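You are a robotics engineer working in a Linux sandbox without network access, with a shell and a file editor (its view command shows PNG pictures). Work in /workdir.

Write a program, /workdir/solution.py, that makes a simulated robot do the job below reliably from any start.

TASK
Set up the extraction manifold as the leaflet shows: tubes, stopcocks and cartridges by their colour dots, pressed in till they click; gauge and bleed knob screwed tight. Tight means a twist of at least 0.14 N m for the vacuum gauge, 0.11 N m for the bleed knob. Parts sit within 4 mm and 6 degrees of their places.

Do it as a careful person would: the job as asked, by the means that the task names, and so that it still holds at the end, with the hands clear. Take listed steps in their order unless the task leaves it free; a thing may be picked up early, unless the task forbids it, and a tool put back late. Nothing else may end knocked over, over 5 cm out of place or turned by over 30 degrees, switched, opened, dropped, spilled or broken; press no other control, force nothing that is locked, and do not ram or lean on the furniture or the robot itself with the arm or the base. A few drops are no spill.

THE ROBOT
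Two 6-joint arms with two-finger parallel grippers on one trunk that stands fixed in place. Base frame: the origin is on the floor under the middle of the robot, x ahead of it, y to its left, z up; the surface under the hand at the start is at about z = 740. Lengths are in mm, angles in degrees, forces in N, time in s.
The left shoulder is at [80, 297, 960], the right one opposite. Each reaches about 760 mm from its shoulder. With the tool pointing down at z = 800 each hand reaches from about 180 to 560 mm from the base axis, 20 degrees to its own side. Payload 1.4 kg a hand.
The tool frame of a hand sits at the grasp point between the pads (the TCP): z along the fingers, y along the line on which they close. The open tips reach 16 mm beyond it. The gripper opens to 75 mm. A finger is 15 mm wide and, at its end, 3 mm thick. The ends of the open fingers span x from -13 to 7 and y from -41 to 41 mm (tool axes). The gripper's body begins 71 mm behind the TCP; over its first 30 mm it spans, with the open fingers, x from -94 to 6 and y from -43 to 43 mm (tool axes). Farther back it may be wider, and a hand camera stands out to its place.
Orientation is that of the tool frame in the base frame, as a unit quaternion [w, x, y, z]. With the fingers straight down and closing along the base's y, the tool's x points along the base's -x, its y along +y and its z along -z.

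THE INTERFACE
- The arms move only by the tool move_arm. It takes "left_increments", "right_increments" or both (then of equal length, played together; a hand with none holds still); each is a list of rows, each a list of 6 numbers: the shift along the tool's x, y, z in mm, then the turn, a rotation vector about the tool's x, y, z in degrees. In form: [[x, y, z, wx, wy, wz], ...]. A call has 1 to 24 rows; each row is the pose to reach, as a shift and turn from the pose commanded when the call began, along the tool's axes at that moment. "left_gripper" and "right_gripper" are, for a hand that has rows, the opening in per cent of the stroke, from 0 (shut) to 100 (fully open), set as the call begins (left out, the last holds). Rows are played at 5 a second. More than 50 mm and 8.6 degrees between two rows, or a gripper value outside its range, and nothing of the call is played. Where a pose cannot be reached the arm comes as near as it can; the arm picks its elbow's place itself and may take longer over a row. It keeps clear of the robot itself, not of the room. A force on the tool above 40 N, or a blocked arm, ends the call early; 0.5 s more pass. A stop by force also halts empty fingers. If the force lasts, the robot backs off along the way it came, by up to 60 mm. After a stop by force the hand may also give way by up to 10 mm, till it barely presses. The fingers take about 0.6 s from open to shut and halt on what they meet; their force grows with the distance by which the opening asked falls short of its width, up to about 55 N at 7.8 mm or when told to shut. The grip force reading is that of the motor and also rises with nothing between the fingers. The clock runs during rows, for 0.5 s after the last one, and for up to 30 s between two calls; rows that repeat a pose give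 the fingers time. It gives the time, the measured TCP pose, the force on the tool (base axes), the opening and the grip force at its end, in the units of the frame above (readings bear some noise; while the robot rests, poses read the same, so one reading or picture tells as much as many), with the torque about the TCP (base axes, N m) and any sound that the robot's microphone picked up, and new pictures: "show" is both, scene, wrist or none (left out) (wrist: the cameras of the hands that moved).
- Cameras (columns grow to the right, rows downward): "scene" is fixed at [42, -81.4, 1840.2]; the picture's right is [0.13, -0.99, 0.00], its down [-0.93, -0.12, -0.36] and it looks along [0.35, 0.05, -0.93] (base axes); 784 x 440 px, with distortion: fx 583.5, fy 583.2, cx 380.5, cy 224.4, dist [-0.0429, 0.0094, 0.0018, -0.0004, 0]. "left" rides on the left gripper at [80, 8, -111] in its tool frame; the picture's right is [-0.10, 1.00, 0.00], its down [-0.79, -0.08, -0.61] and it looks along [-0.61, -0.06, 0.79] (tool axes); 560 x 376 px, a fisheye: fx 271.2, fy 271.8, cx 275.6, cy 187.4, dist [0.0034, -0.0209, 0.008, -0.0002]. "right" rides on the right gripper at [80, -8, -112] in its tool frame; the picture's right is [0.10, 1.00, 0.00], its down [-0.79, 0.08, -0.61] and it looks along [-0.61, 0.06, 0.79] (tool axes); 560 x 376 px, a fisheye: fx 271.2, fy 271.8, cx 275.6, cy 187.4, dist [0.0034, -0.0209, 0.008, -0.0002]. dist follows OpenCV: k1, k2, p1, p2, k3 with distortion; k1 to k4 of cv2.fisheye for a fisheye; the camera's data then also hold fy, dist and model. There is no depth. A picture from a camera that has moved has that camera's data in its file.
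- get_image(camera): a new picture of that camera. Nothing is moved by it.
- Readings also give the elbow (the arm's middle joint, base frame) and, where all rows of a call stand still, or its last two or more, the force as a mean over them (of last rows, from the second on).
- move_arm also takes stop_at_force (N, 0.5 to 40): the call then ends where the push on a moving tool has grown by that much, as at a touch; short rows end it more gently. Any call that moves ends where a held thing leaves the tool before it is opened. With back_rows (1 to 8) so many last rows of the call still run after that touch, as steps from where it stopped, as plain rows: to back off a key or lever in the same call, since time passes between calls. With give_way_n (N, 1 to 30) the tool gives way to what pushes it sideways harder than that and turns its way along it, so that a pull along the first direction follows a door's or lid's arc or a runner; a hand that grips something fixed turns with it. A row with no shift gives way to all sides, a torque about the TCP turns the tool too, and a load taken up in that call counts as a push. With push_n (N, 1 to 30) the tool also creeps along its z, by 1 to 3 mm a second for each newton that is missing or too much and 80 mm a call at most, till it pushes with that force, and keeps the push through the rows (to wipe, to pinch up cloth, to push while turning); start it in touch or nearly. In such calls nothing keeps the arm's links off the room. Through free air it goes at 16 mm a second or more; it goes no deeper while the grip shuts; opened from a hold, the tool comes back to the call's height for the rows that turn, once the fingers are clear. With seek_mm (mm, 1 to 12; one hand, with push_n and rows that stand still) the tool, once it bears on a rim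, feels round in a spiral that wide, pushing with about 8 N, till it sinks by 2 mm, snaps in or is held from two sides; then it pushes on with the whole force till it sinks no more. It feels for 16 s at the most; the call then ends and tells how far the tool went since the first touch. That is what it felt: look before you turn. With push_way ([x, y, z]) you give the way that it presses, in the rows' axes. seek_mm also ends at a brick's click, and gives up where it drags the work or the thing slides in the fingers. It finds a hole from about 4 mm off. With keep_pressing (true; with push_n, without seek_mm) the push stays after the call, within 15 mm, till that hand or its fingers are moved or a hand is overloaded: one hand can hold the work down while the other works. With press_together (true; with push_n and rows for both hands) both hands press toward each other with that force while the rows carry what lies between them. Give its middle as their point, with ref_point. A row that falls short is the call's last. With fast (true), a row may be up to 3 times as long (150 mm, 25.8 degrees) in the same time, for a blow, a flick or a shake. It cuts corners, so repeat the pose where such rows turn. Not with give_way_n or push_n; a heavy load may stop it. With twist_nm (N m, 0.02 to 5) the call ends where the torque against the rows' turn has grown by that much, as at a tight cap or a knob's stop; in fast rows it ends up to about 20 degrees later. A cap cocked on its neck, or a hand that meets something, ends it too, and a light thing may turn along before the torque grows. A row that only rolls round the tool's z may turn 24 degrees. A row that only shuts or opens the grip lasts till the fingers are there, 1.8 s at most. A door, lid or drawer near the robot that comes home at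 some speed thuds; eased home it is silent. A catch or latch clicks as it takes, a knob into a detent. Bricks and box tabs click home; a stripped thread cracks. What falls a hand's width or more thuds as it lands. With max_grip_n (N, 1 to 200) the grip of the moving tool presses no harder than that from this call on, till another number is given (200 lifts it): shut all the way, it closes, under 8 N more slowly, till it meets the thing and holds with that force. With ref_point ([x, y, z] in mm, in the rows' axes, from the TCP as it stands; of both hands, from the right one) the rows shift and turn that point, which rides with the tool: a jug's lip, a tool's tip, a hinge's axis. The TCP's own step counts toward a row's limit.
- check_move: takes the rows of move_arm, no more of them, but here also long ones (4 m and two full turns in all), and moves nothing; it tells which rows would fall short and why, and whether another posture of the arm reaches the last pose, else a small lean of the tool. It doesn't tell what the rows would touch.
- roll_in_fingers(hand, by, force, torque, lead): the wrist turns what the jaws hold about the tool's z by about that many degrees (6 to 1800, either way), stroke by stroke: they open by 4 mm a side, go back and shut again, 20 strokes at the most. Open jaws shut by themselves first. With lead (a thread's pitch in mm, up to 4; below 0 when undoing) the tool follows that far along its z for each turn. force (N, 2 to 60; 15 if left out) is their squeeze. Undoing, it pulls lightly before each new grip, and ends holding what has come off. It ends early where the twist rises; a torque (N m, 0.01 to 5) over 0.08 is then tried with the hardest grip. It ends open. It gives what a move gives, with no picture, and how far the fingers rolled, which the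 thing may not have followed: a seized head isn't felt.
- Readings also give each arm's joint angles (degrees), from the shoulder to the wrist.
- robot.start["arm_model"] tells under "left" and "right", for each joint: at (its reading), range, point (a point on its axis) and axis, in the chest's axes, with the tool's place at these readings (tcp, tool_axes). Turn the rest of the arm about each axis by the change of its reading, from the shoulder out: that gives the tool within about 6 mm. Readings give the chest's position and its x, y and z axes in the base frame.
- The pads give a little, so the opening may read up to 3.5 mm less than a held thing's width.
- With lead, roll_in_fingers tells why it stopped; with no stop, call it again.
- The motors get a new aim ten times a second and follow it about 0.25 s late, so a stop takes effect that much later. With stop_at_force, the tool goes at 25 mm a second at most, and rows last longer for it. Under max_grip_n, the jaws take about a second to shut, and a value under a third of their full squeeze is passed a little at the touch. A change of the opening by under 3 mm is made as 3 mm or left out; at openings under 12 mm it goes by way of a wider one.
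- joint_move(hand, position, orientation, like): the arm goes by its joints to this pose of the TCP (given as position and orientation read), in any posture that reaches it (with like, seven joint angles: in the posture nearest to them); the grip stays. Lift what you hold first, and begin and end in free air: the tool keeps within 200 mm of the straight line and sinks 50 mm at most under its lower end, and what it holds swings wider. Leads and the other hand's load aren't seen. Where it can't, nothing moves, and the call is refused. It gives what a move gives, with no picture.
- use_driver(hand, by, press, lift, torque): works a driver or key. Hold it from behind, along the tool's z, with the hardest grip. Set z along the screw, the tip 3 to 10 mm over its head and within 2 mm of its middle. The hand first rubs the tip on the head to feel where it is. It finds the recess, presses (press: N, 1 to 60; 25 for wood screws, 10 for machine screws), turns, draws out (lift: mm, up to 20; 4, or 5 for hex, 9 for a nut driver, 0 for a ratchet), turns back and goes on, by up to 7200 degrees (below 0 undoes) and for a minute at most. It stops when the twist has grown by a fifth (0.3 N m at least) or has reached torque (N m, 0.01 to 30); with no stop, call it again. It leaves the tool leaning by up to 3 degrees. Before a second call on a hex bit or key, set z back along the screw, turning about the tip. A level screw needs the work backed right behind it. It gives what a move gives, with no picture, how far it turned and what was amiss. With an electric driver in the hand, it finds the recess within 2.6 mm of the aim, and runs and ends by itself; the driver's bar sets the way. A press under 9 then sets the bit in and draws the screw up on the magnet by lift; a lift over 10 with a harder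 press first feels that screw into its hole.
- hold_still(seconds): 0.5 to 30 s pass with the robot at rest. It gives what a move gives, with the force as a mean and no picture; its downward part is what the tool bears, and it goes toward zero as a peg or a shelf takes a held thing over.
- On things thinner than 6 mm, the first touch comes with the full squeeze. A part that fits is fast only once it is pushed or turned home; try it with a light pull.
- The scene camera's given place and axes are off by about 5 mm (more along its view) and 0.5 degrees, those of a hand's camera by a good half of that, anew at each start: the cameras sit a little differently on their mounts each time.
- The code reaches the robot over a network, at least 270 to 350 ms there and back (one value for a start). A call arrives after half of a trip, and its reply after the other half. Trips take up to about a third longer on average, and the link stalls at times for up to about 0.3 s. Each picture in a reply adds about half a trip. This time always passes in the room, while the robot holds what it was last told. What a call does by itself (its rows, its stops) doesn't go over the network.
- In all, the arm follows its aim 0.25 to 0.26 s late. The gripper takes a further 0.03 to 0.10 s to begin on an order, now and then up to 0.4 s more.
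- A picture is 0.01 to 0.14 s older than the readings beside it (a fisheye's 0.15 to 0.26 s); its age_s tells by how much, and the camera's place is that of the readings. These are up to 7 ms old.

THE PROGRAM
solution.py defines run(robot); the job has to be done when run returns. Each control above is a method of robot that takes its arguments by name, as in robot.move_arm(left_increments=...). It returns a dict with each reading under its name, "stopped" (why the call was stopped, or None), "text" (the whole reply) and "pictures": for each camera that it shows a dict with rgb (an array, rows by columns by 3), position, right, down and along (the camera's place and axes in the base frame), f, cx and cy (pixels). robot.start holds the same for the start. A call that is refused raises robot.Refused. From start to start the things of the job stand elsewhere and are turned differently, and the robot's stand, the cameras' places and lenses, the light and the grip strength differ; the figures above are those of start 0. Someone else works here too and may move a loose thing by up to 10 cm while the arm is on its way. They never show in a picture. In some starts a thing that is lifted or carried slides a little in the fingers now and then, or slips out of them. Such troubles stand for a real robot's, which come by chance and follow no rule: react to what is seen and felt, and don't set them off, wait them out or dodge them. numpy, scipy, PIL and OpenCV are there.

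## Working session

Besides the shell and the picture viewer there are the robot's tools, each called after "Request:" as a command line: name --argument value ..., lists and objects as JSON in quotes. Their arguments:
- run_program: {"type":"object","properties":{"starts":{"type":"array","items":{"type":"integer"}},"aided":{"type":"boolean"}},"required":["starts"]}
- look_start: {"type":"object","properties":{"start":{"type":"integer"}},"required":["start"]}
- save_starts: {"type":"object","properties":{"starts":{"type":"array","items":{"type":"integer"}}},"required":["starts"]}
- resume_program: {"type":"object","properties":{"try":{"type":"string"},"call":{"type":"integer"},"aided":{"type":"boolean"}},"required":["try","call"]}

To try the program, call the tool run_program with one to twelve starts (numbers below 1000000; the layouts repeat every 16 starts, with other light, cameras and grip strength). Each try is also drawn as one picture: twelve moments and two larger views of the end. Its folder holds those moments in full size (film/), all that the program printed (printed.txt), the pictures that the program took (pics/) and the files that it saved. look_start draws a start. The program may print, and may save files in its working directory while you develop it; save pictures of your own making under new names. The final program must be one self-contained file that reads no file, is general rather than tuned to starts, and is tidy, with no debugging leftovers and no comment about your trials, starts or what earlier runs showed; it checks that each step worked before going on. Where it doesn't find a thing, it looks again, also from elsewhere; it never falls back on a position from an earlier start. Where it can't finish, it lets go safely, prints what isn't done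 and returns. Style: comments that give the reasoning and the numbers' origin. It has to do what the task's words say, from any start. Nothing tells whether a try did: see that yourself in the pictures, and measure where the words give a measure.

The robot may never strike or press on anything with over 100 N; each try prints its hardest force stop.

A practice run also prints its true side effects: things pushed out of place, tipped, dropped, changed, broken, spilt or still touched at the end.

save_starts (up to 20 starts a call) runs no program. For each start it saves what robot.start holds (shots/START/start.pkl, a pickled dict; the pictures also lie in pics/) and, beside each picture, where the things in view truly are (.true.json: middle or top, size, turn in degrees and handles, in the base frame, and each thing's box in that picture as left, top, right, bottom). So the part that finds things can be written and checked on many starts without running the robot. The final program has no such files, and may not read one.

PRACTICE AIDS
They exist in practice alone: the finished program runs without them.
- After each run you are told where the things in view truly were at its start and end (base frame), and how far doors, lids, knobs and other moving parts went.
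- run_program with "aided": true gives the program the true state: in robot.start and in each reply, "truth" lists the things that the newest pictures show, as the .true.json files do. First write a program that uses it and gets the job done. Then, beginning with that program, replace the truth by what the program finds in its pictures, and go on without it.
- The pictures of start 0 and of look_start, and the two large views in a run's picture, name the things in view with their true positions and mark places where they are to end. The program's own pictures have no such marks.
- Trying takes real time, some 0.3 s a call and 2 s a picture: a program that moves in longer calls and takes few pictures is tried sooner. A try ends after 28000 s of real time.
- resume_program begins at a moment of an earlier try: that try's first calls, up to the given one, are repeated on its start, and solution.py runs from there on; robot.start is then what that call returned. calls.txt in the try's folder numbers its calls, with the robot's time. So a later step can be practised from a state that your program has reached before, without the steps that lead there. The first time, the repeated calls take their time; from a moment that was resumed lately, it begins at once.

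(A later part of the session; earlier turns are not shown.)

```bash
cd /workdir; pkill -f md.py; cat src/a_base.py src/b_shapes.py src/b_things.py
```

```text
"""Sets up the extraction manifold with two arms.

Every thing has a model: edges that the cameras match, and solids that the hands keep clear of.
A hand's picture gives the true place of that hand among the things, so each grip and each
insertion is aimed from a picture taken just before it. Lengths are in mm, angles in degrees.
"""
import contextlib
import functools
import itertools
from types import SimpleNamespace

import cv2
import numpy as np
from scipy.ndimage import maximum_filter, minimum_filter
from scipy.optimize import linear_sum_assignment
from scipy.sparse.csgraph import dijkstra
from scipy.spatial.transform import Rotation

BENCH = 740.0
HANDS = ('left', 'right')
EX, EY, EZ = np.eye(3)


class Trouble(Exception):
    """A step that did not work out."""


class Impasse(Trouble):
    """A step that will not work out by trying it again at once."""


# ---------------------------------------------------------------- poses

def turn(axis, angle):
    """Rotation matrix about the axis 0, 1 or 2. This and the next two also work on arrays."""
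    c, s = np.cos(np.radians(angle)), np.sin(np.radians(angle))
    i, j = (axis + 1) % 3, (axis + 2) % 3
    matrix = np.zeros(np.shape(angle) + (3, 3))
    matrix[..., axis, axis] = 1
    matrix[..., i, i] = matrix[..., j, j] = c
    matrix[..., i, j], matrix[..., j, i] = -s, s
    return matrix


def pose(place=(0, 0, 0), axes=np.eye(3)):
    matrix = np.zeros((np.shape(place)[:-1] or axes.shape[:-2]) + (4, 4))
    matrix[..., :3, :3], matrix[..., :3, 3], matrix[..., 3, 3] = axes, place, 1
    return matrix


def spun(axis, angle, place=(0, 0, 0)):
    return pose(place, turn(axis, angle))


def inverse(T):
    return pose(-T[:3, :3].T @ T[:3, 3], T[:3, :3].T)


def apply(T, points):
    return np.asarray(points, float) @ T[:3, :3].T + T[:3, 3]


def from_row(row):
    """Pose of a shift and a rotation vector, as in a row of move_arm."""
    return pose(row[:3], Rotation.from_rotvec(row[3:], degrees=True).as_matrix())


def to_row(T):
    return np.r_[T[:3, 3], Rotation.from_matrix(T[:3, :3]).as_rotvec(degrees=True)]


def nudged(T, row):
    """A pose shifted, and turned about its own origin, by a row in the base's axes."""
    return pose(T[:3, 3] + row[:3], from_row(row)[:3, :3] @ T[:3, :3])


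def apart(A, B):
    """Distance and angle between two poses."""
    row = to_row(inverse(A) @ B)
    return np.linalg.norm(row[:3]), np.linalg.norm(row[3:])


def unit(v):
    return v / (np.linalg.norm(v, axis=-1, keepdims=True) + 1e-12)


def heading(v):
    return np.degrees(np.arctan2(v[1], v[0]))


def angle_between(a, b):
    return np.degrees(np.arccos(np.clip(unit(a) @ unit(b), -1, 1)))


def raised(T, height):
    return pose((0, 0, height)) @ T


def tool_pose(place, azimuth, lean):
    """Fingers down, closing level, their tips swung forward by lean toward the azimuth."""
    return pose(place, turn(2, azimuth) @ turn(1, 180 - lean))


# ---------------------------------------------------------------- edges and solids

# An edge sample: its point, its direction, the way to its inner side, the change of colour on
# stepping inside, a face that must look at the camera, one that must not, how squarely the first
# must, and whether the change may as well be the other way (shiny metal, unknown background).
POINT, ALONG, INWARD, TINT, SHOWN, TURNED = (slice(k, k + 3) for k in range(0, 18, 3))
LEAST, EITHER = 18, 19
NONE = np.zeros(3)
LIGHT = np.ones(3) / 3
# Apart from LIGHT the tints sum to nothing, so they don't care how bright the background is.
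TINTS = {'red': (0.8, -0.4, -0.4), 'yellow': (0.45, 0.3, -0.75), 'green': (-0.7, 1, -0.3),
         'blue': (-0.5, -0.3, 0.8), 'purple': (0.2, -1, 0.8), 'grey': (-0.5, -0.35, -0.15),
         'orange': (0.7, -0.1, -0.6), 'teal': (-1, 0.6, 0.4), 'brass': (0, 0.8, -0.8)}


def samples(points, along, inward, tint, shown=EZ, turned=NONE, least=0.15):
    columns = [np.broadcast_to(np.array(v, float), np.shape(points))
               for v in (points, along, inward, tint, shown, turned)]
    return np.column_stack(columns + [np.full(len(points), least), np.zeros(len(points))])


def line(start, end, inward, tint, step=10, **faces):
    start, end = np.array(start, float), np.array(end, float)
    count = max(2, round(np.linalg.norm(end - start) / step))
    points = start + (end - start) * ((np.arange(count) + 0.5) / count)[:, None]
    return samples(points, unit(end - start), inward, tint, **faces)


def spokes(count, phase=0.0):
    angles = (np.arange(count) + phase) * 2 * np.pi / count
    return np.column_stack([np.cos(angles), np.sin(angles), 0 * angles])


def ring(centre, radius, tint, count=12, shown=EZ):
    """The outline of a flat dot or hole."""
    out = spokes(count)
    return samples(centre + radius * out, np.cross(EZ, out), -out, tint, shown)


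def frame(x, y, z, tint, centre=(0, 0), skyline=True, step=10):
    """The outline of a level rectangle; as a skyline, only where no side face shows beside it."""
    half, centre = np.array([x, y, 0.0]), np.array([*centre, z], float)
    return np.vstack([line(centre + half * (out - side), centre + half * (out + side), -out, tint, step,
                           turned=out * skyline) for out, side in ((EX, EY), (-EX, EY), (EY, EX), (-EY, EX))])


def skirt(x, y, z, tint, centre=(0, 0), sides=(EX, -EX, EY, -EY)):
    """The lower edges of a box's side faces."""
    half, centre = np.array([x, y, 0.0]), np.array([*centre, z], float)
    return np.vstack([line(centre + half * (out - np.cross(EZ, out)), centre + half * (out + np.cross(EZ, out)),
                           EZ, tint, shown=out) for out in sides])


def posts(x, y, low, high, tint, centre):
    """The upright edges of a box, where they are its outline."""
    half, centre = np.array([x, y, 0.0]), np.array([*centre, 0.0])
    return np.vstack([line(centre + half * (out + side) + low * EZ, centre + half * (out + side) + high * EZ,
                           -half * (out + side), tint, 2, shown=out, turned=side, least=0)
                      for way in (1, -1) for out, side in zip(spokes(4), spokes(4, way))])


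def barrel(radius, low, high, tint, ends='bb', count=3):
    """A cylinder round z: its two flanks, and its ends as a band's border (b), free (f) or unseen."""
    out, edges = spokes(20), []
    for z, way in itertools.product(low + (high - low) * (np.arange(count) + 0.5) / count, (0.5, -0.5)):
        edges.append(samples(radius * out + z * EZ, EZ, -out, tint, spokes(20, way), spokes(20, -way), 0))
    out = spokes(14 if radius < 9 else 26)
    for z, way, end in ((low, -EZ, ends[0]), (high, EZ, ends[1])):
        rim = radius * out + z * EZ, np.cross(EZ, out)
        if end in 'bf':
            edges.append(samples(*rim, -way, tint, out, way * (end == 'f'), 0.2))
        if end == 'f':
            edges.append(samples(*rim, -out, tint, way, out, 0))
    return np.vstack(edges)


def near_rim(radius, z, face):
    """Where a cylinder's end meets its flank. Two opposite poses share their outline, but not this."""
    out = spokes(26)
    return either(samples(radius * out + z * EZ, np.cross(EZ, out), -out, LIGHT, face, -out, 0.25))


def coat(radius, low, high, bore=0.0):
    """Samples spread over a cylinder's flank and ends; the lower end has a hole."""
    flank = [samples(radius * spokes(12) + z * EZ, EZ, EZ, NONE, spokes(12), least=0.5) for z in np.linspace(low, high, 4)[1:3]]
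    ends = [ring((0, 0, z), r, NONE, 6, face) for z, face, inner in ((low, -EZ, bore), (high, EZ, 0))
            for r in np.linspace(inner, radius, 4)[1:3]]
    return np.vstack(flank + ends)


def either(edges):
    edges[:, EITHER] = 1
    return edges


def moved(T, edges):
    edges = edges.copy()
    for part in (POINT, ALONG, INWARD, SHOWN, TURNED):
        edges[:, part] = edges[:, part] @ T[:3, :3].T
    edges[:, POINT] += T[:3, 3]
    return edges


def block(x, y, z, rounded=0.0):
    """A solid from its three ranges: its pose, half sizes and the radius of its upright edges."""
    ranges = np.array([x, y, z], float)
    return pose(ranges.mean(1)), np.ptp(ranges, axis=1) / 2, rounded


def rod(radius, low, high, x=0.0, y=0.0):
    return block((x - radius, x + radius), (y - radius, y + radius), (low, high), radius)


class Solids:
    """A set of placed solids that tells how far points are from it."""

    def __init__(self, solids):
        self.poses = np.array([s[0] for s in solids]).reshape(-1, 4, 4)
        self.halves = np.array([s[1] for s in solids]).reshape(-1, 3)
        self.rounds = np.array([s[2] for s in solids])
        extent = np.einsum('mij,mj->mi', np.abs(self.poses[:, :3, :3]), self.halves)
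        self.low, self.high = self.poses[:, :3, 3] - extent, self.poses[:, :3, 3] + extent

    def distance(self, points, within):
        """Distance of each point, below 0 inside; exact only up to `within`."""
        result = np.full(len(points), float(within))
        near = ((self.low < points.max(0) + within) & (self.high > points.min(0) - within)).all(1)
        for m in np.flatnonzero(near):
            close = np.flatnonzero(((points > self.low[m] - within) & (points < self.high[m] + within)).all(1))
            if len(close):
                over = np.abs((points[close] - self.poses[m, :3, 3]) @ self.poses[m, :3, :3]) - self.halves[m]
                a, b = over[:, 0] + self.rounds[m], over[:, 1] + self.rounds[m]
                a, b = outside(a, b) - self.rounds[m], over[:, 2]
                result[close] = np.minimum(result[close], outside(a, b))
        return result

    def top(self, points):
        """How high the solids, which have to stand upright, reach over or under each point."""
        heights = np.full(points.shape[:-1], BENCH)
        for T, half, high in zip(self.poses, self.halves, self.high):
            inside = (np.abs((points[..., :2] - T[:2, 3]) @ T[:2, :2]) < half[:2]).all(-1)
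            heights[inside] = np.maximum(heights[inside], high[2])
        return heights


def outside(a, b):
    return np.hypot(np.maximum(a, 0), np.maximum(b, 0)) + np.minimum(np.maximum(a, b), 0)


# ---------------------------------------------------------------- the kit

# Frames: x runs from the red dot to the grey one, dots and levers face -y, z = 0 is the foot.
# The sizes were measured on the kit with the cameras.
COLOURS = ('red', 'yellow', 'green', 'blue', 'purple')
PORTS = dict(zip(COLOURS + ('grey',), 36 * (np.arange(6) - 2.5)))
TANK_FLOOR, TANK_RIM, BLOCK_TOP, RACK_TOP, LID_UNDER, LID_TOP, TRAY_TOP = 10, 122, 32, 60, 20, 42, 30
LID_HEIGHT = 104
VALVE_HOLES = {'gauge': (-32, -93.3), 'knob': (32, -93.3)}
# Rows of the tray: their y, the height of a part's foot in them, and the radius of their holes.
TRAY_ROWS = {'tube': (48, 4, 8.8), 'cartridge': (0, 4, 8.8), 'stopcock': (-48, 22, 2.6)}
TRAY_X = 42 * (np.arange(6) - 2.5)
# The coloured band of a part: its radius, and the heights between which it lies.
BANDS = {'tube': (8.1, 78.2, 96), 'cartridge': (7.8, 44.4, 64), 'stopcock': (5.9, 26, 34.7)}
# Parts that are the same at any spin about their axis.
SPINNING = ('tube', 'cartridge', 'plug', 'gauge', 'knob')


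def tank_shape():
    teal, centre = np.array(TINTS['teal']), (0, -79.7)
    edges = [frame(118.3, 45.2, TANK_RIM, teal, skyline=False), frame(111, 38, TANK_RIM, -teal, skyline=False),
             frame(56.3, 34.6, BLOCK_TOP, LIGHT, centre, step=7), skirt(56.3, 34.6, 1, LIGHT, centre, (EX, -EX, -EY)),
             ring((*VALVE_HOLES['gauge'], BLOCK_TOP), 6.5, -LIGHT), ring((*VALVE_HOLES['knob'], BLOCK_TOP), 4, -LIGHT)]
    glass = [block((-118.3, 118.3), y, (0, TANK_RIM)) for y in ((-45.2, -38), (38, 45.2))]
    glass += [block(x, (-45.2, 45.2), (0, TANK_RIM)) for x in ((-118.3, -111), (111, 118.3))]
    solids = [block((-56.3, 56.3), (-114.3, -45), (0, BLOCK_TOP)), block((56, 86), (-85, -74), (10, 22))]
    return edges, solids, glass


def rack_shape():
    edges = [frame(109, 36.3, RACK_TOP, LIGHT), skirt(109, 36.3, 0, LIGHT, sides=(EX, -EX))]
    for colour, x in PORTS.items():
        edges += [ring((x, -24.2, RACK_TOP), 6.7, TINTS[colour], 10), ring((x, 0, RACK_TOP), 8.5, -LIGHT, 10)]
    return edges, [block((-109, 109), (-36, 36), (0, RACK_TOP)), block((-3, 3), (-15, 15), (RACK_TOP, 108))], []


def lid_shape():
    edges = [frame(122, 48, 30, LIGHT), skirt(122, 48, LID_UNDER, LIGHT), frame(109, 12.2, LID_TOP, (-0.6, -0.6, 1.3))]
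    for colour, x in PORTS.items():
        edges += [ring((x, -29.2, 30), 7.6, TINTS[colour], 10), ring((x, 0, LID_TOP), 2.8, -LIGHT, 8)]
    solids = [block((-122, 122), (-48, 48), (LID_UNDER, 30)), block((-109, 109), (-12, 12), (30, LID_TOP))]
    return edges, solids, [block((-109, 109), (-36, 36), (0, LID_UNDER))]


def tray_shape():
    return [frame(128, 70, TRAY_TOP, LIGHT, skyline=False)], [block((-128, 128), (-70, 70), (0, TRAY_TOP))], []


def stand_shape():
    edges = [frame(65, 28, 15, LIGHT, skyline=False, step=7), ring((-32, 0, 15), 7, -LIGHT), ring((32, 0, 15), 4.4, -LIGHT)]
    return edges, [block((-65, 65), (-28, 28), (0, 15))], []


def leaflet_shape():
    sheet = spun(0, 60, (0, 0, 3))
    edges = [line((-211, 0, 0), (211, 0, 0), EY, LIGHT)]
    edges += [line((x, 0, 0), (x, 150, 0), -np.sign(x) * EX, LIGHT) for x in (-211, 211)]
    board = block((-211, 211), (0, 350), (-30, 0))
    return [moved(sheet, np.vstack(edges))], [(sheet @ board[0], *board[1:]), block((-211, 211), (0, 160), (0, 6))], []


def tube_shape(colour=None):
    edges = [barrel(8.1, 40, 100, LIGHT, '-f'), barrel(8.1, 8, 40, LIGHT, '--')]
    if colour:
        edges.append(barrel(*BANDS['tube'], TINTS[colour]))
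    return edges, [], [rod(8, 0, 100)]


def cartridge_shape(colour=None):
    edges = [barrel(10.5, 72.5, 74, LIGHT, '-f', 1), barrel(7.7, 11, 44, LIGHT, '--', 5), barrel(1.9, 0, 6, LIGHT, 'f-')]
    if colour:
        edges.append(barrel(*BANDS['cartridge'], TINTS[colour]))
    return edges, [rod(7.8, 9, 73), rod(10.5, 72.5, 74), rod(2, 0, 9)], []


def stopcock_shape(colour=None):
    edges = [ring((0, 0, 35), 2.7, -LIGHT, 8)]
    if colour:
        edges += [barrel(*BANDS['stopcock'], TINTS[colour], 'bf', 2), posts(1.5, 2, 10, 26, TINTS[colour], (0, -12))]
    return edges, [rod(6, 8, 35), rod(2, 0, 8), block((-3.5, 3.5), (-15, 0), (10, 25))], []


def luer_outline():
    """The stem and body of a stopcock or the plug, which only stand out away from the pale tray and lid."""
    return either(np.vstack([barrel(2, 0, 7, LIGHT, 'f-'), barrel(5.8, 8, 26, LIGHT, 'f-', 4)]))


def plug_shape():
    return [ring((0, 0, 26), 5.7, LIGHT), barrel(5.7, 8, 25, -LIGHT, 'b-', 2)], [rod(5.7, 8, 26), rod(2, 0, 8)], []


def gauge_shape():
    edges = [ring((0, 0, 39.6), 20.6, LIGHT, 36), either(barrel(20.7, 18.1, 40, LIGHT, 'ff')), near_rim(20.3, 18.6, -EZ),
             barrel(5.5, 0, 10, TINTS['brass'], 'f-'), barrel(9.3, 9.2, 18, TINTS['brass'], 'f-')]
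    return edges, [rod(21, 18, 40), rod(9, 10, 18), rod(5.5, 0, 10)], []


def knob_shape():
    edges = [barrel(12.9, 13.4, 28.4, TINTS['orange'], 'ff'), barrel(3.6, 0, 9.7, TINTS['brass'], 'f-', 2),
             barrel(7, 9.7, 13.4, TINTS['brass'], '--', 1), ring((0, 0, 9.7), 7, (-1, 0.7, 0.3), 14, -EZ),
             near_rim(12.7, 28.4, EZ), near_rim(12.7, 13.4, -EZ)]
    return edges, [rod(13, 14, 28), rod(3.6, 0, 14)], []


SHAPES = dict(tank=tank_shape, rack=rack_shape, lid=lid_shape, tray=tray_shape, stand=stand_shape,
              leaflet=leaflet_shape, tube=tube_shape, cartridge=cartridge_shape, stopcock=stopcock_shape,
              plug=plug_shape, gauge=gauge_shape, knob=knob_shape)
# Stubby parts have much the same outline in several poses, so their colours have to tell how they lie:
# each surface with its colour (None for the part's own), the merit of showing it, and the cost of not.
COATS = {'gauge': [(coat(5.5, 0, 16), 'brass', 20, 8), (coat(21, 18, 40, 11), 'dull', 0, 100)],
         'knob': [(coat(3.6, 0, 12), 'brass', 15, 4), (coat(13, 14, 28, 7), 'orange', 0, 20)],
         'stopcock': [(coat(5.9, 26, 35), None, 0, 20), (line((0, -13, 11), (0, -13, 25), EY, NONE, 2, least=-1), None, 5, 8)]}


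def on_side(radius, middle, slant=0.0):
    return spun(1, 90 - slant, (0, 0, radius)) @ pose((0, 0, -middle))


# The ways in which a thing can rest on the bench; those not named only stand.
RESTS = {'gauge': [pose(), on_side(21, 29), spun(1, 180, (0, 0, 40)), on_side(22.8, 29, 40)],
         'knob': [pose(), on_side(13, 21), spun(1, 180, (0, 0, 28)), on_side(14.7, 21, 33)],
         'cartridge': [on_side(9.1, 41, 2.5)], 'tube': [on_side(8, 50)],
         'stopcock': [on_side(6, 21) @ spun(2, roll) for roll in range(-162, 0, 36)], 'plug': [on_side(5.7, 17)]}
# One that fell or was pushed may also lean on something.
PROPPED = {'gauge': [on_side(23, 29, slant) for slant in (-22, 22)], 'knob': [on_side(14, 21, -22)],
           'cartridge': [on_side(18, 41, slant) for slant in (-20, 20)], 'tube': [on_side(22, 50, slant) for slant in (-18, 18)],
           'stopcock': [on_side(11, 21, slant) @ spun(2, roll) for slant in (-20, 20) for roll in (-162, -90, -18)],
           'plug': [on_side(9, 17, slant) for slant in (-20, 20)]}


class Thing:
    """A part of the kit and what is known of it."""

    def __init__(self, kind, colour=None):
        self.kind = kind
        self.pose = None
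        self.seat, self.depth = None, 0.0
        self.holder, self.missed = None, 0
        self.astray = self.vouched = self.done = False
        self.paint(colour)

    def paint(self, colour):
        self.colour = colour
        self.name = f'{colour} {self.kind}' if colour else self.kind
        edges, self.opaque, self.clear = SHAPES[self.kind](*[colour] * (self.kind in TRAY_ROWS))
        self.edges = np.vstack(edges)

    def solids(self, at=None, clear=True):
        at = self.pose if at is None else at
        return [(at @ T, half, rounded) for T, half, rounded in self.opaque + self.clear * clear]

    def is_round(self):
        """Whether it stands so that turning it on the bench changes nothing."""
        return self.kind in SPINNING and abs(self.pose[2, 2]) > 0.9

    def rests(self, at):
        """Whether this is a pose in which it lies on the bench."""
        return any(np.abs(at[2] - raised(rest, BENCH)[2]).max() < 1e-3 for rest in RESTS.get(self.kind, [pose()]))

    def marks(self):
        """Points of the thing by whose colour it can be picked out of a picture."""
        if self.kind in ('rack', 'lid'):
            y, z = (-24.2, RACK_TOP) if self.kind == 'rack' else (-29.2, 30)
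            return [((PORTS[colour], y, z), colour) for colour in COLOURS]
        if self.kind in BANDS:
            return [((0, 0, np.mean(BANDS[self.kind][1:])), self.colour)]
        return dict(tank=[((0, -41.6, TANK_RIM), 'teal'), ((0, 41.6, TANK_RIM), 'teal')],
                    tray=[((105, 20, TRAY_TOP), 'pale')], stand=[((0, 0, 15), 'pale')],
                    leaflet=[((0, 5, 12), 'pale')], plug=[((0, 0, 17), 'pale')],
                    gauge=[((0, 0, 36), 'pale'), ((0, 0, 8), 'yellow')], knob=[((0, 0, 21), 'orange')])[self.kind]
```

```bash
cd /workdir; cat src/c_vision.py src/d_arm.py
```

```text
# ---------------------------------------------------------------- pictures

# The middle and half width of each hue, and its least saturation; the bench is a dull blue.
HUES = {'red': (0, 12, 0.3), 'orange': (22, 11, 0.45), 'yellow': (47, 13, 0.33), 'green': (137, 24, 0.25),
        'teal': (182, 17, 0.2), 'blue': (228, 11, 0.45), 'purple': (269, 20, 0.25), 'brass': (48, 16, 0.25)}


class Picture:
    """A hand's picture with its fisheye lens; `place` is the camera's pose as the robot gives it."""

    def __init__(self, data):
        self.rgb = np.asarray(data['rgb'])
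        self.size = np.array(self.rgb.shape[1::-1])
        self.focal = np.array([data['f'], data['fy']])
        self.centre = np.array([data['cx'], data['cy']])
        self.dist = list(data['dist'])
        axes = np.column_stack([data['right'], data['down'], data['along']])
        self.place = pose(data['position'], Rotation.from_matrix(axes).as_matrix())
        image = self.rgb.astype(np.float32)
        self.sharp = cv2.GaussianBlur(image, (0, 0), 0.7)
        soft = cv2.GaussianBlur(image, (0, 0), 1.5)
        self.slopes = np.dstack(np.gradient(soft, axis=(1, 0))).reshape(-1, 6)
        self.hsv = cv2.cvtColor(self.sharp / 255, cv2.COLOR_RGB2HSV).reshape(-1, 3)
        self.hidden = np.zeros(self.rgb.shape[:2], np.uint8)

    def bend(self, flat):
        """The lens law of cv2.fisheye, on angles from the axis."""
        k, r2 = self.dist, (flat ** 2).sum(-1, keepdims=True)
        return flat * (1 + r2 * (k[0] + r2 * (k[1] + r2 * (k[2] + r2 * k[3]))))

    def project(self, points):
        """Pixels of points given in the camera's frame."""
        side, depth = points[..., :2], points[..., 2:]
        off = np.linalg.norm(side, axis=-1, keepdims=True) + 1e-9
        return self.bend(side / off * np.minimum(np.arctan2(off, depth), 1.4)) * self.focal + self.centre

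    def rays(self, pixels):
        bent = (np.asarray(pixels, float) - self.centre) / self.focal
        flat = bent.copy()
        for _ in range(8):
            flat += bent - self.bend(flat)
        off = np.linalg.norm(flat, axis=-1, keepdims=True) + 1e-9
        return np.concatenate([flat / off * np.sin(off), np.cos(off)], -1)

    def cells(self, pixels):
        whole = np.clip(np.rint(pixels).astype(np.int32), 0, self.size - 1)
        return whole[..., 1] * self.size[0] + whole[..., 0]

    def shows(self, points, between=False):
        """Which of these points lie in the picture, in the lens's field and not behind the hand."""
        pixels = self.project(points)
        return (((pixels > 4) & (pixels < self.size - 5)).all(-1) & (unit(points)[..., 2] > 0.5)
                & (self.hidden.ravel()[self.cells(pixels)] <= between))

    def hide(self, points, front=False):
        """Rule out what a convex body covers; only a front part hides what is between the pads."""
        pixels = np.rint(self.project(points[unit(points)[:, 2] > 0.2])).astype(np.int32)
        if len(pixels) > 2:
            hull = cv2.convexHull(pixels)
            cv2.fillConvexPoly(self.hidden, hull, 1 + front)
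            cv2.polylines(self.hidden, [hull], True, 1 + front, 1 if front else 7)

    def is_colour(self, pixels, colour):
        """Whether these pixels have the colour; 'pale' is anything well brighter than most of them."""
        hue, depth, value = self.hsv[self.cells(pixels)].T
        if colour == 'pale':
            return value > 1.3 * np.percentile(value, 35)
        if colour == 'dull':
            return (depth < 0.45) | (value < 0.2)
        middle, width, least = HUES[colour]
        return (np.abs((hue - middle + 180) % 360 - 180) < width) & (depth > least) & (value > (0.08 if colour == 'brass' else 0.2))

    def normals(self, view, edges):
        """Pixels of the edges, and the direction across each that points to its inner side."""
        pixels = self.project(apply(view, edges[:, POINT]))
        along = unit(self.project(apply(view, edges[:, POINT] + edges[:, ALONG] / 2)) - pixels)
        inward = self.project(apply(view, edges[:, POINT] + edges[:, INWARD] / 2)) - pixels
        across = along[:, ::-1] * [-1, 1]
        return pixels, across * np.where((across * inward).sum(1) < 0, -1, 1)[:, None]

    def agreement(self, pixels, across, edges):
        """-1 to 1: whether the picture changes at these pixels as each edge says it should."""
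        weights = (across[:, :, None] * edges[:, None, TINT]).reshape(-1, 6).astype(np.float32)
        return saturated(np.einsum('...k,...k', self.slopes[self.cells(pixels)], weights), edges, 4)

    def find_edges(self, pixels, across, edges, reach):
        """The step nearest to each pixel, across its edge, and whether there is one at all."""
        steps = np.arange(-reach - 1, reach + 1.1, 0.5)
        profile = 0
        for side in (-1, 0, 1):
            at = (pixels + side * across[:, ::-1] * [-1, 1])[:, None] + across[:, None] * steps[:, None]
            profile = profile + cv2.remap(self.sharp, at.astype(np.float32), None, cv2.INTER_CUBIC,
                                          borderMode=cv2.BORDER_REPLICATE) / 3
        profile = (profile * edges[:, None, TINT]).sum(2)
        slope = profile[:, 2:] - profile[:, :-2]
        slope = np.where(edges[:, EITHER, None], np.abs(slope), slope)
        before, here, after = slope[:, :-2], slope[:, 1:-1], slope[:, 2:]
        peaks = np.where((here >= before) & (here > after) & (here > 3), here, 0)
        best = np.arange(len(pixels)), (peaks * np.exp(-0.5 * (steps[2:-2] / reach) ** 2)).argmax(1)
        bow = np.minimum(before[best] - 2 * here[best] + after[best], -1e-6)
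        offset = steps[2:-2][best[1]] + np.clip((before[best] - after[best]) / bow, -1, 1) / 4
        return pixels + across * offset[:, None], peaks[best] > 0


def saturated(change, edges, knee):
    """A change of colour as a vote, so that one strong stray edge counts no more than a right one."""
    vote = change / (np.abs(change) + knee)
    return np.where(edges[:, EITHER], np.abs(vote) - 0.2, vote)


def facing(edges, eye):
    """Which edges can be seen from a point given in their own frame."""
    sight = unit(eye - edges[:, POINT])
    return (((sight * edges[:, SHOWN]).sum(-1) > edges[:, LEAST])
            & ((sight * edges[:, TURNED]).sum(-1) <= 0))


def screened(points, eye, screens, depth=0.8, first=3.0):
    """Whether the line of sight to each point runs through a solid, by more than the depth."""
    steps = np.r_[first, np.arange(6, 40, 4), np.arange(40, 130, 7), np.arange(130, 420, 25)]
    steps = np.minimum(steps, np.linalg.norm(eye - points, axis=1)[:, None])
    probes = points[:, None] + unit(eye - points)[:, None] * steps[..., None]
    return screens.distance(probes.reshape(-1, 3), 3).reshape(len(points), -1).min(1) < -depth


class Fit:
    """Least-squares fit of the camera's pose and of things' poses to the edges in one picture.

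    The unknowns are rows (shift and turn), each with a prior spread: one for the frame that
    carries the camera, and one for each thing. Things in the camera's own hand move with it.
    """

    def __init__(self, picture, carrier, mount, spread):
        self.picture, self.mount = picture, mount
        self.priors, self.spreads = [carrier], [np.array(spread, float)]
        self.rows = np.zeros((1, 6))
        self.items = []
        self.covariance = np.eye(6)

    def pose(self, k):
        return self.priors[k] @ from_row(self.change(k))

    def camera(self):
        return self.pose(0) @ self.mount

    def change(self, k):
        return self.rows[k] * self.spreads[k]

    def view(self, k):
        return inverse(self.mount if self.items[k - 1]['held'] else self.camera()) @ self.pose(k)

    def linearise(self, k, points):
        """Pixels of a thing's points, and how they move with each unknown (in its spreads)."""
        view = self.view(k)
        seen = apply(view, points)
        pixels = self.picture.project(seen)
        lens = np.stack([self.picture.project(seen + 0.01 * e) - pixels for e in np.eye(3)], -1) * 100

        def moves(frame, local):
            shift = lens @ frame[:3, :3]
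            return np.concatenate([shift, np.radians(np.cross(local[:, None], shift))], -1)

        slopes = np.zeros((len(points), 2, len(self.rows), 6))
        slopes[:, :, k] = moves(view, points) * self.spreads[k]
        if not self.items[k - 1]['held']:
            slopes[:, :, 0] = -moves(inverse(self.mount), apply(self.mount, seen)) * self.spreads[0]
        return pixels, slopes.reshape(len(points), 2, -1)

    def visible(self, k):
        item, view = self.items[k - 1], self.view(k)
        edges = item['edges']
        edges = edges[facing(edges, inverse(view)[:3, 3])]
        between = np.abs(apply(self.pose(k), edges[:, POINT])[:, 1]) < item['gap'] / 2 + 1.5
        edges = edges[self.picture.shows(apply(view, edges[:, POINT]), between & item['held'])]
        if item['screens'] is not None and len(edges):
            # The screens were placed round the thing's expected pose, so the test is made there.
            at = self.priors[0] @ self.priors[k] if item['held'] else self.priors[k]
            edges = edges[~screened(apply(at, edges[:, POINT]), apply(at, inverse(view)[:3, 3]), item['screens'])]
        return edges

    def solve(self, tolerance):
        for _ in range(3):
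            normal, right = np.eye(self.rows.size), -self.rows.ravel()
            for k, item in enumerate(self.items, 1):
                points, found, across = item['matches']
                if len(points):
                    pixels, slopes = self.linearise(k, points)
                    slopes = np.einsum('ni,nij->nj', across, slopes)
                    item['misses'] = ((found - pixels) * across).sum(1)
                    # Neighbouring samples of an edge share their errors, hence a whole pixel each.
                    weights = 1 / (1 + (item['misses'] / tolerance) ** 2) / max(1.0, tolerance) ** 2
                    # Glare makes a whole thing look about 0.4 px larger or smaller; that is solved for too.
                    swell, total = weights @ slopes, weights.sum() + 1 / 0.4 ** 2
                    normal = normal + slopes.T @ (slopes * weights[:, None]) - np.outer(swell, swell) / total
                    right = right + slopes.T @ (weights * item['misses']) - swell * (weights @ item['misses']) / total
            self.covariance = np.linalg.inv(normal)
            self.rows = self.rows + (self.covariance @ right).reshape(-1, 6)

    def search(self, k):
        """Try the ways in which the thing may lie off in the picture, on a grid about 3 px fine."""
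        edges = self.visible(k)
        edges = edges[::len(edges) // 110 + 1]
        pixels, slopes = self.linearise(k, edges[:, POINT])
        across = self.picture.normals(self.view(k), edges)[1]
        root = np.linalg.cholesky(self.covariance)
        _, sizes, ways = np.linalg.svd(slopes.reshape(2 * len(edges), -1) @ root, full_matrices=False)
        sizes = sizes[:5] / np.sqrt(len(edges))
        step = 2.5
        while np.prod(2 * (2.7 * sizes // step) + 1) > 25000:
            step *= 1.1
        grid = np.stack(np.meshgrid(*[np.arange(-(2.7 * s // step), 2.7 * s // step + 1) * step / (s + 1e-9)
                                      for s in sizes]), -1).reshape(-1, len(sizes))
        grid = grid[(grid ** 2).sum(1) < 11]
        changes = grid @ ways[:len(sizes)] @ root.T
        tried = pixels + (changes @ slopes.reshape(2 * len(edges), -1).T).reshape(len(grid), -1, 2)
        scores = self.picture.agreement(tried, across, edges).mean(1) - 0.006 * (grid ** 2).sum(1)
        self.rows = self.rows + changes[scores.argmax()].reshape(-1, 6)

    def add(self, edges, prior, spread, held=False, screens=None, least=0.5, gap=0.0):
        """Match one more thing. Gives its number, or None if too few of its edges are found."""
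        before = self.rows, self.covariance
        item = dict(edges=edges, held=held, gap=gap, screens=screens, share=0.0, count=0, shown=0)
        self.items.append(item)
        self.priors.append(prior)
        self.spreads.append(np.array(spread, float) + 1e-3)
        self.rows = np.vstack([self.rows, np.zeros(6)])
        self.covariance = np.eye(self.rows.size)
        self.covariance[:-6, :-6] = before[1]
        k = len(self.items)
        if len(self.visible(k)) >= 10:
            self.search(k)
            for reach in (5, 3.5, 2.5, 2):
                shown = self.visible(k)
                if len(shown) < 10:
                    item['share'] = 0.0
                    break
                pixels, across = self.picture.normals(self.view(k), shown)
                found, there = self.picture.find_edges(pixels, across, shown, reach)
                item['matches'], item['misses'] = (shown[there, POINT], found[there], across[there]), np.zeros(0)
                self.solve(reach / 4)
                item['count'] = int((np.abs(item['misses']) < 1).sum())
                item['share'], item['shown'] = item['count'] / len(shown), len(shown)
        self.last = item
        if item['share'] >= least and item['count'] >= 8:
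            return k
        for kept in (self.items, self.priors, self.spreads):
            kept.pop()
        self.rows, self.covariance = before
        return None


def contrast(picture, camera, edges, axes, origins, count):
    """-1 to 1 for each origin: how well the picture bears out so many edges of a thing placed there."""
    view, shown = inverse(camera), edges[facing(edges, (camera[:3, 3] - np.median(origins, 0)) @ axes)]
    some = shown[np.linspace(0, len(shown) - 1, min(count, len(shown))).astype(int)]
    steps = some[:, POINT] + np.array([2.5, -2.5])[:, None, None] * some[:, INWARD]
    seen = apply(view, origins)[:, None, None] + steps @ (view[:3, :3] @ axes).T
    colours = picture.sharp.reshape(-1, 3)[picture.cells(picture.project(seen.astype(np.float32)))]
    return saturated(((colours[:, 0] - colours[:, 1]) * some[:, TINT]).sum(-1), some, 15).sum(1) / max(len(some), 10)


def best_few(scored):
    chosen = []
    for score, T in sorted(scored, key=lambda pair: -pair[0])[:120]:
        if score > 0.1 and len(chosen) < 4 and all(max(np.divide(apart(T, other), (15, 25))) > 1 for other in chosen):
            chosen.append(T)
    return chosen


def candidates(picture, camera, edges, marks, rest, ground, screens, headings):
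    """The likeliest few poses of a thing that rests in this way on one of the ground's points.

    Each spot of the right colour is tried as one of the thing's marks, at each of the headings.
    """
    view, eye = inverse(camera), camera[:3, 3]
    edges, scored = moved(rest, edges), []
    for point, colour in marks:
        point = apply(rest, point)
        spots = ground[np.linalg.norm(ground - eye, axis=1) < 600] + point[2] * EZ
        spots = spots[picture.shows(apply(view, spots))]
        if len(spots):
            spots = spots[picture.is_colour(picture.project(apply(view, spots)), colour)]
        if len(spots) * len(headings) > 300000:
            spots = spots[(np.rint((spots[:, :2] - spots[0, :2]) / 4) % 2 == 0).all(1)]
        if len(spots):
            spots = spots[~screened(spots, eye, screens, -2, 0.1)]
        for axes in turn(2, headings) if len(spots) else ():
            origins = spots - axes @ point
            # A few edges weed out most spots; all of them then rank the rest.
            for count, kept in ((16, 40), (90, 3)):
                scores = contrast(picture, camera, edges, axes, origins, count)
                best = np.argsort(-scores)[:kept]
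                origins, scores = origins[best], scores[best]
            scored += [(score, pose(origin, axes)) for score, origin in zip(scores, origins)]
    return [T @ rest for T in best_few(scored)]


def candidates_askew(picture, camera, edges, dots):
    """The likeliest few poses of the rack or the lid, however they lean.

    Three evenly spaced dots fix the line on which all lie; the roll about that line is tried out.
    """
    pixels, rays, scored = np.indices(picture.size).T.reshape(-1, 2), [], []
    for _, colour in dots:
        mask = picture.is_colour(pixels, colour).reshape(picture.hidden.shape).astype(np.uint8)
        stats, middles = cv2.connectedComponentsWithStats(mask)[2:]
        areas = stats[1:, cv2.CC_STAT_AREA]
        rays.append([camera[:3, :3] @ picture.rays(middles[k + 1]) for k in np.argsort(-areas)[:5] if areas[k] > 20])
    for trio in ((0, 2, 4), (0, 1, 2), (1, 2, 3), (2, 3, 4)):
        first, _, last = (np.array(dots[k][0]) for k in trio)
        for a, b, c in itertools.product(*(rays[k] for k in trio)):
            depths = np.linalg.lstsq(np.column_stack([a, c]), 2 * b, rcond=None)[0]
            ends = depths[:, None] * [a, c]
            if depths.min() > 0.6 and angle_between(ends.sum(0), b) < 0.4 and angle_between(a, c) > 7:
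                ends *= (last - first)[0] / np.linalg.norm(ends[1] - ends[0])
                along = ends[1] - ends[0]
                for axes in turn(2, heading(along)) @ turn(1, angle_between(along, EZ) - 90) @ turn(0, np.arange(-96, 97, 6)):
                    origin = camera[:3, 3] + ends[0] - axes @ first
                    scored.append((contrast(picture, camera, edges, axes, origin[None], 200)[0], pose(origin, axes)))
    return best_few(scored)
# ---------------------------------------------------------------- the arm and its shape

# Lengths and ranges as in robot.start['arm_model'], without the third joint, which is fixed.
SIDE = {'left': -1.0, 'right': 1.0}
UPPER_ARM, FOREARM, WRIST, HAND, OFFSET = 264.0, (245.0, 60.0), 74.0, 166.3, 44.0
RANGES = np.array([[-148, 173], [-88, 118], [2, 175], [-88, 88], [2, 178], [-118, 118]]) + (0.3, -0.3)
# Plans keep inside these: the elbow and the wrist's yaw stop short of the postures in which they lose
# a direction, and the roll short of its end by what its reading may be off.
LIMITS = np.array([[-148, 173], [-88, 118], [28, 175], [-88, 88], [12, 168], [-115, 115.0]])
STROKE, PAD_GIVE = 75.0, 4.0
# How hard each joint pulls toward its aim, in N m a radian, from pressing on fixed things.
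STIFFNESS = np.array([400, 400, 350, 15, 10, 10])
# The play of the first joint to either side, from pictures taken after moves in both directions.
PLAY = 0.13


def shoulder(hand):
    return np.array([60, -300 * SIDE[hand], 960])


def camera_place(hand):
    return np.array([84, -8 * SIDE[hand], -117])


def links(hand, joints):
    """The frame after each joint, and the tool's."""
    side = SIDE[hand]
    return list(itertools.accumulate([
        spun(2, side * joints[0], shoulder(hand)), spun(1, joints[1], (20, 0, 0)),
        spun(1, joints[2] - 90, (0, 0, UPPER_ARM)), spun(1, joints[3], (FOREARM[0], 0, FOREARM[1])),
        spun(2, side * (90 - joints[4]), (WRIST, 0, 0)), spun(0, side * joints[5]),
        spun(1, 90, (HAND, 0, -OFFSET))], np.matmul))


def posture(hand, T):
    """Joint angles for one tool pose or many, elbow up. Out of reach, the elbow comes out all but straight."""
    side = SIDE[hand]
    x, y, z = np.moveaxis(T[..., :3, 3] - HAND * T[..., :3, 2] - OFFSET * T[..., :3, 0] - shoulder(hand), -1, 0)
    swing = np.arctan2(y, x)
    axes = turn(2, -np.degrees(swing)) @ T[..., :3, :3]
    yaw = np.arcsin(np.clip(axes[..., 1, 2], -1, 1))
    pitch = np.arctan2(-axes[..., 2, 2], axes[..., 0, 2])
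    roll = np.arctan2(axes[..., 1, 0], axes[..., 1, 1])
    out, up = np.hypot(x, y) - 20 - WRIST * np.cos(pitch), z + WRIST * np.sin(pitch)
    fore = np.hypot(*FOREARM)
    bend = np.arccos(np.clip((out ** 2 + up ** 2 - UPPER_ARM ** 2 - fore ** 2) / (2 * UPPER_ARM * fore), -1, 0.99))
    lift = np.arctan2(out, up) - np.arctan2(fore * np.sin(bend), UPPER_ARM + fore * np.cos(bend))
    elbow = bend + np.arctan2(*FOREARM[::-1])
    angles = side * swing, lift, elbow, pitch - lift - elbow + np.pi / 2, np.pi / 2 - side * yaw, side * roll
    return np.degrees(np.stack(angles, -1))


def leeway(joints):
    """How far each joint is from the nearer end of its range."""
    return np.minimum(joints - LIMITS[:, 0], LIMITS[:, 1] - joints)


def joint_slopes(hand, joints):
    """How the tool shifts and turns, in its own axes, for a degree of each joint."""
    frames = links(hand, joints)
    axes = np.array([frame_[:3, k] for frame_, k in zip(frames, (2, 1, 1, 1, 2, 0))])
    axes[[0, 4, 5]] *= SIDE[hand] * np.array([[1], [-1], [1]])
    levers = frames[6][:3, 3] - np.array([frame_[:3, 3] for frame_ in frames[:6]])
    return np.hstack([np.radians(np.cross(axes, levers)) @ frames[6][:3, :3], axes @ frames[6][:3, :3]]).T


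def stretch(hand, joints, wrench):
    """How far beyond its angle each joint has to aim for a force and a torque (N mm) in the tool's axes."""
    return np.degrees(np.r_[np.degrees(wrench[:3]), wrench[3:]] @ joint_slopes(hand, joints) / 1000 / STIFFNESS)


def straining(hand, T, force, point):
    """The aim at which a tool that is held at T pushes with a force, given in the base's axes, on a point."""
    joints, force = posture(hand, T), T[:3, :3].T @ force
    return links(hand, joints + stretch(hand, joints, np.r_[force, np.cross(point, force)]))[6]


def within_a_row(step):
    """A row may be 50 mm and 8.6 degrees from the one before."""
    return step / max(1, np.linalg.norm(step[:3]) / 49, np.linalg.norm(step[3:]) / 8.4)


def finger_points():
    """The skin of a finger from its pad at y = 0, as the other hand's camera showed it: a wedge."""
    points = []
    for z in (16, 13, 10, 6, 2, -2, -7, -12, -18, -24, -30, -36, -43, -50, -56, -62):
        far = np.interp(z, (-62, -47, 16), (-94, -58, -7))
        thick = np.interp(z, (-46, -35, -24, -4, 16), (26, 19, 13, 6.5, 2.7))
        xs = np.linspace(far, 7.5, int((7.5 - far) / (4 if z > -10 else 7)) + 2)
        points += [(x, y, z) for x in xs for y in (0, thick)]
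        points += [(x, y, z) for x in (far, 7.5) for y in np.arange(5, thick - 2, 6)]
    return np.array(points)


def finger_outline():
    """The open fingers' outline as their own camera sees it: slanted back, outer side, tip."""
    edges = []
    for side in (1, -1):
        for start, end, inward, step in (((-8.9, 37.35, 12), (-41.4, 37.35, -36), EY, 3),
                                         ((8.4, 38.7, 12), (8.5, 43.5, -15), -EY, 2.5),
                                         ((8.5, 43.5, -15), (8.7, 55.7, -45), -EY, 2.5),
                                         ((5.6, 38.1, 16), (5.6, 39.4, 16), -EX - EZ, 1)):
            mirror = np.array([1, side, 1])
            edges.append(line(mirror * start, mirror * end, mirror * inward, -LIGHT, step, least=-1))
    return np.vstack(edges)


def box_points(x, y, z, step):
    axes = [np.linspace(low, high, int((high - low) / step) + 2) for low, high in (x, y, z)]
    points = np.stack(np.meshgrid(*axes), -1).reshape(-1, 3)
    return points[((points == points.min(0)) | (points == points.max(0))).any(1)]


def balls(start, end, radius):
    count = int(np.linalg.norm(np.subtract(end, start)) / radius * 1.5) + 1
    return np.column_stack([np.linspace(start, end, count), np.full(count, radius)])


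FINGER = finger_points()
BODY = box_points((-94, 6), (-43, 43), (-92, -62), 11)
# The forearm and the wrist's motors, in the frames of their links.
ARM_BALLS = {2: np.vstack([balls((0, 0, 0), (60, 0, 60), 50), balls((60, 0, 60), (245, 0, 60), 45)]),
             3: np.vstack([balls((10, 0, 0), (74, 0, 0), 42), balls((68, 0, 40), (68, 0, 72), 42)])}


def skin(solids):
    """Points on the surface of these solids, as balls without a radius."""
    parts = []
    for T, half, rounded in solids:
        points = box_points(*zip(-half, half), 12 if half.max() > 60 else 7)
        if rounded:
            points[:, :2] *= rounded / np.maximum(np.hypot(*points[:, :2].T), rounded)[:, None]
        parts.append(apply(T, points))
    return np.pad(np.vstack(parts), ((0, 0), (0, 1)))


@functools.cache
def hand_balls(hand, gap):
    """The hand as small and large balls; the small ones grow away from the tips, whose place is known best."""
    points = np.vstack([FINGER + (0, gap / 2, 0), FINGER * (1, -1, 1) - (0, gap / 2, 0), BODY])
    camera = camera_place(hand)
    return (np.column_stack([points, np.clip((6 - points[:, 2]) * 0.04, 0, 4)]),
            np.vstack([balls((-OFFSET, 0, -110), (-OFFSET, 0, -180), 38), balls((-10, 0, -117), camera, 11),
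                       balls(camera, camera, 26)]))
```

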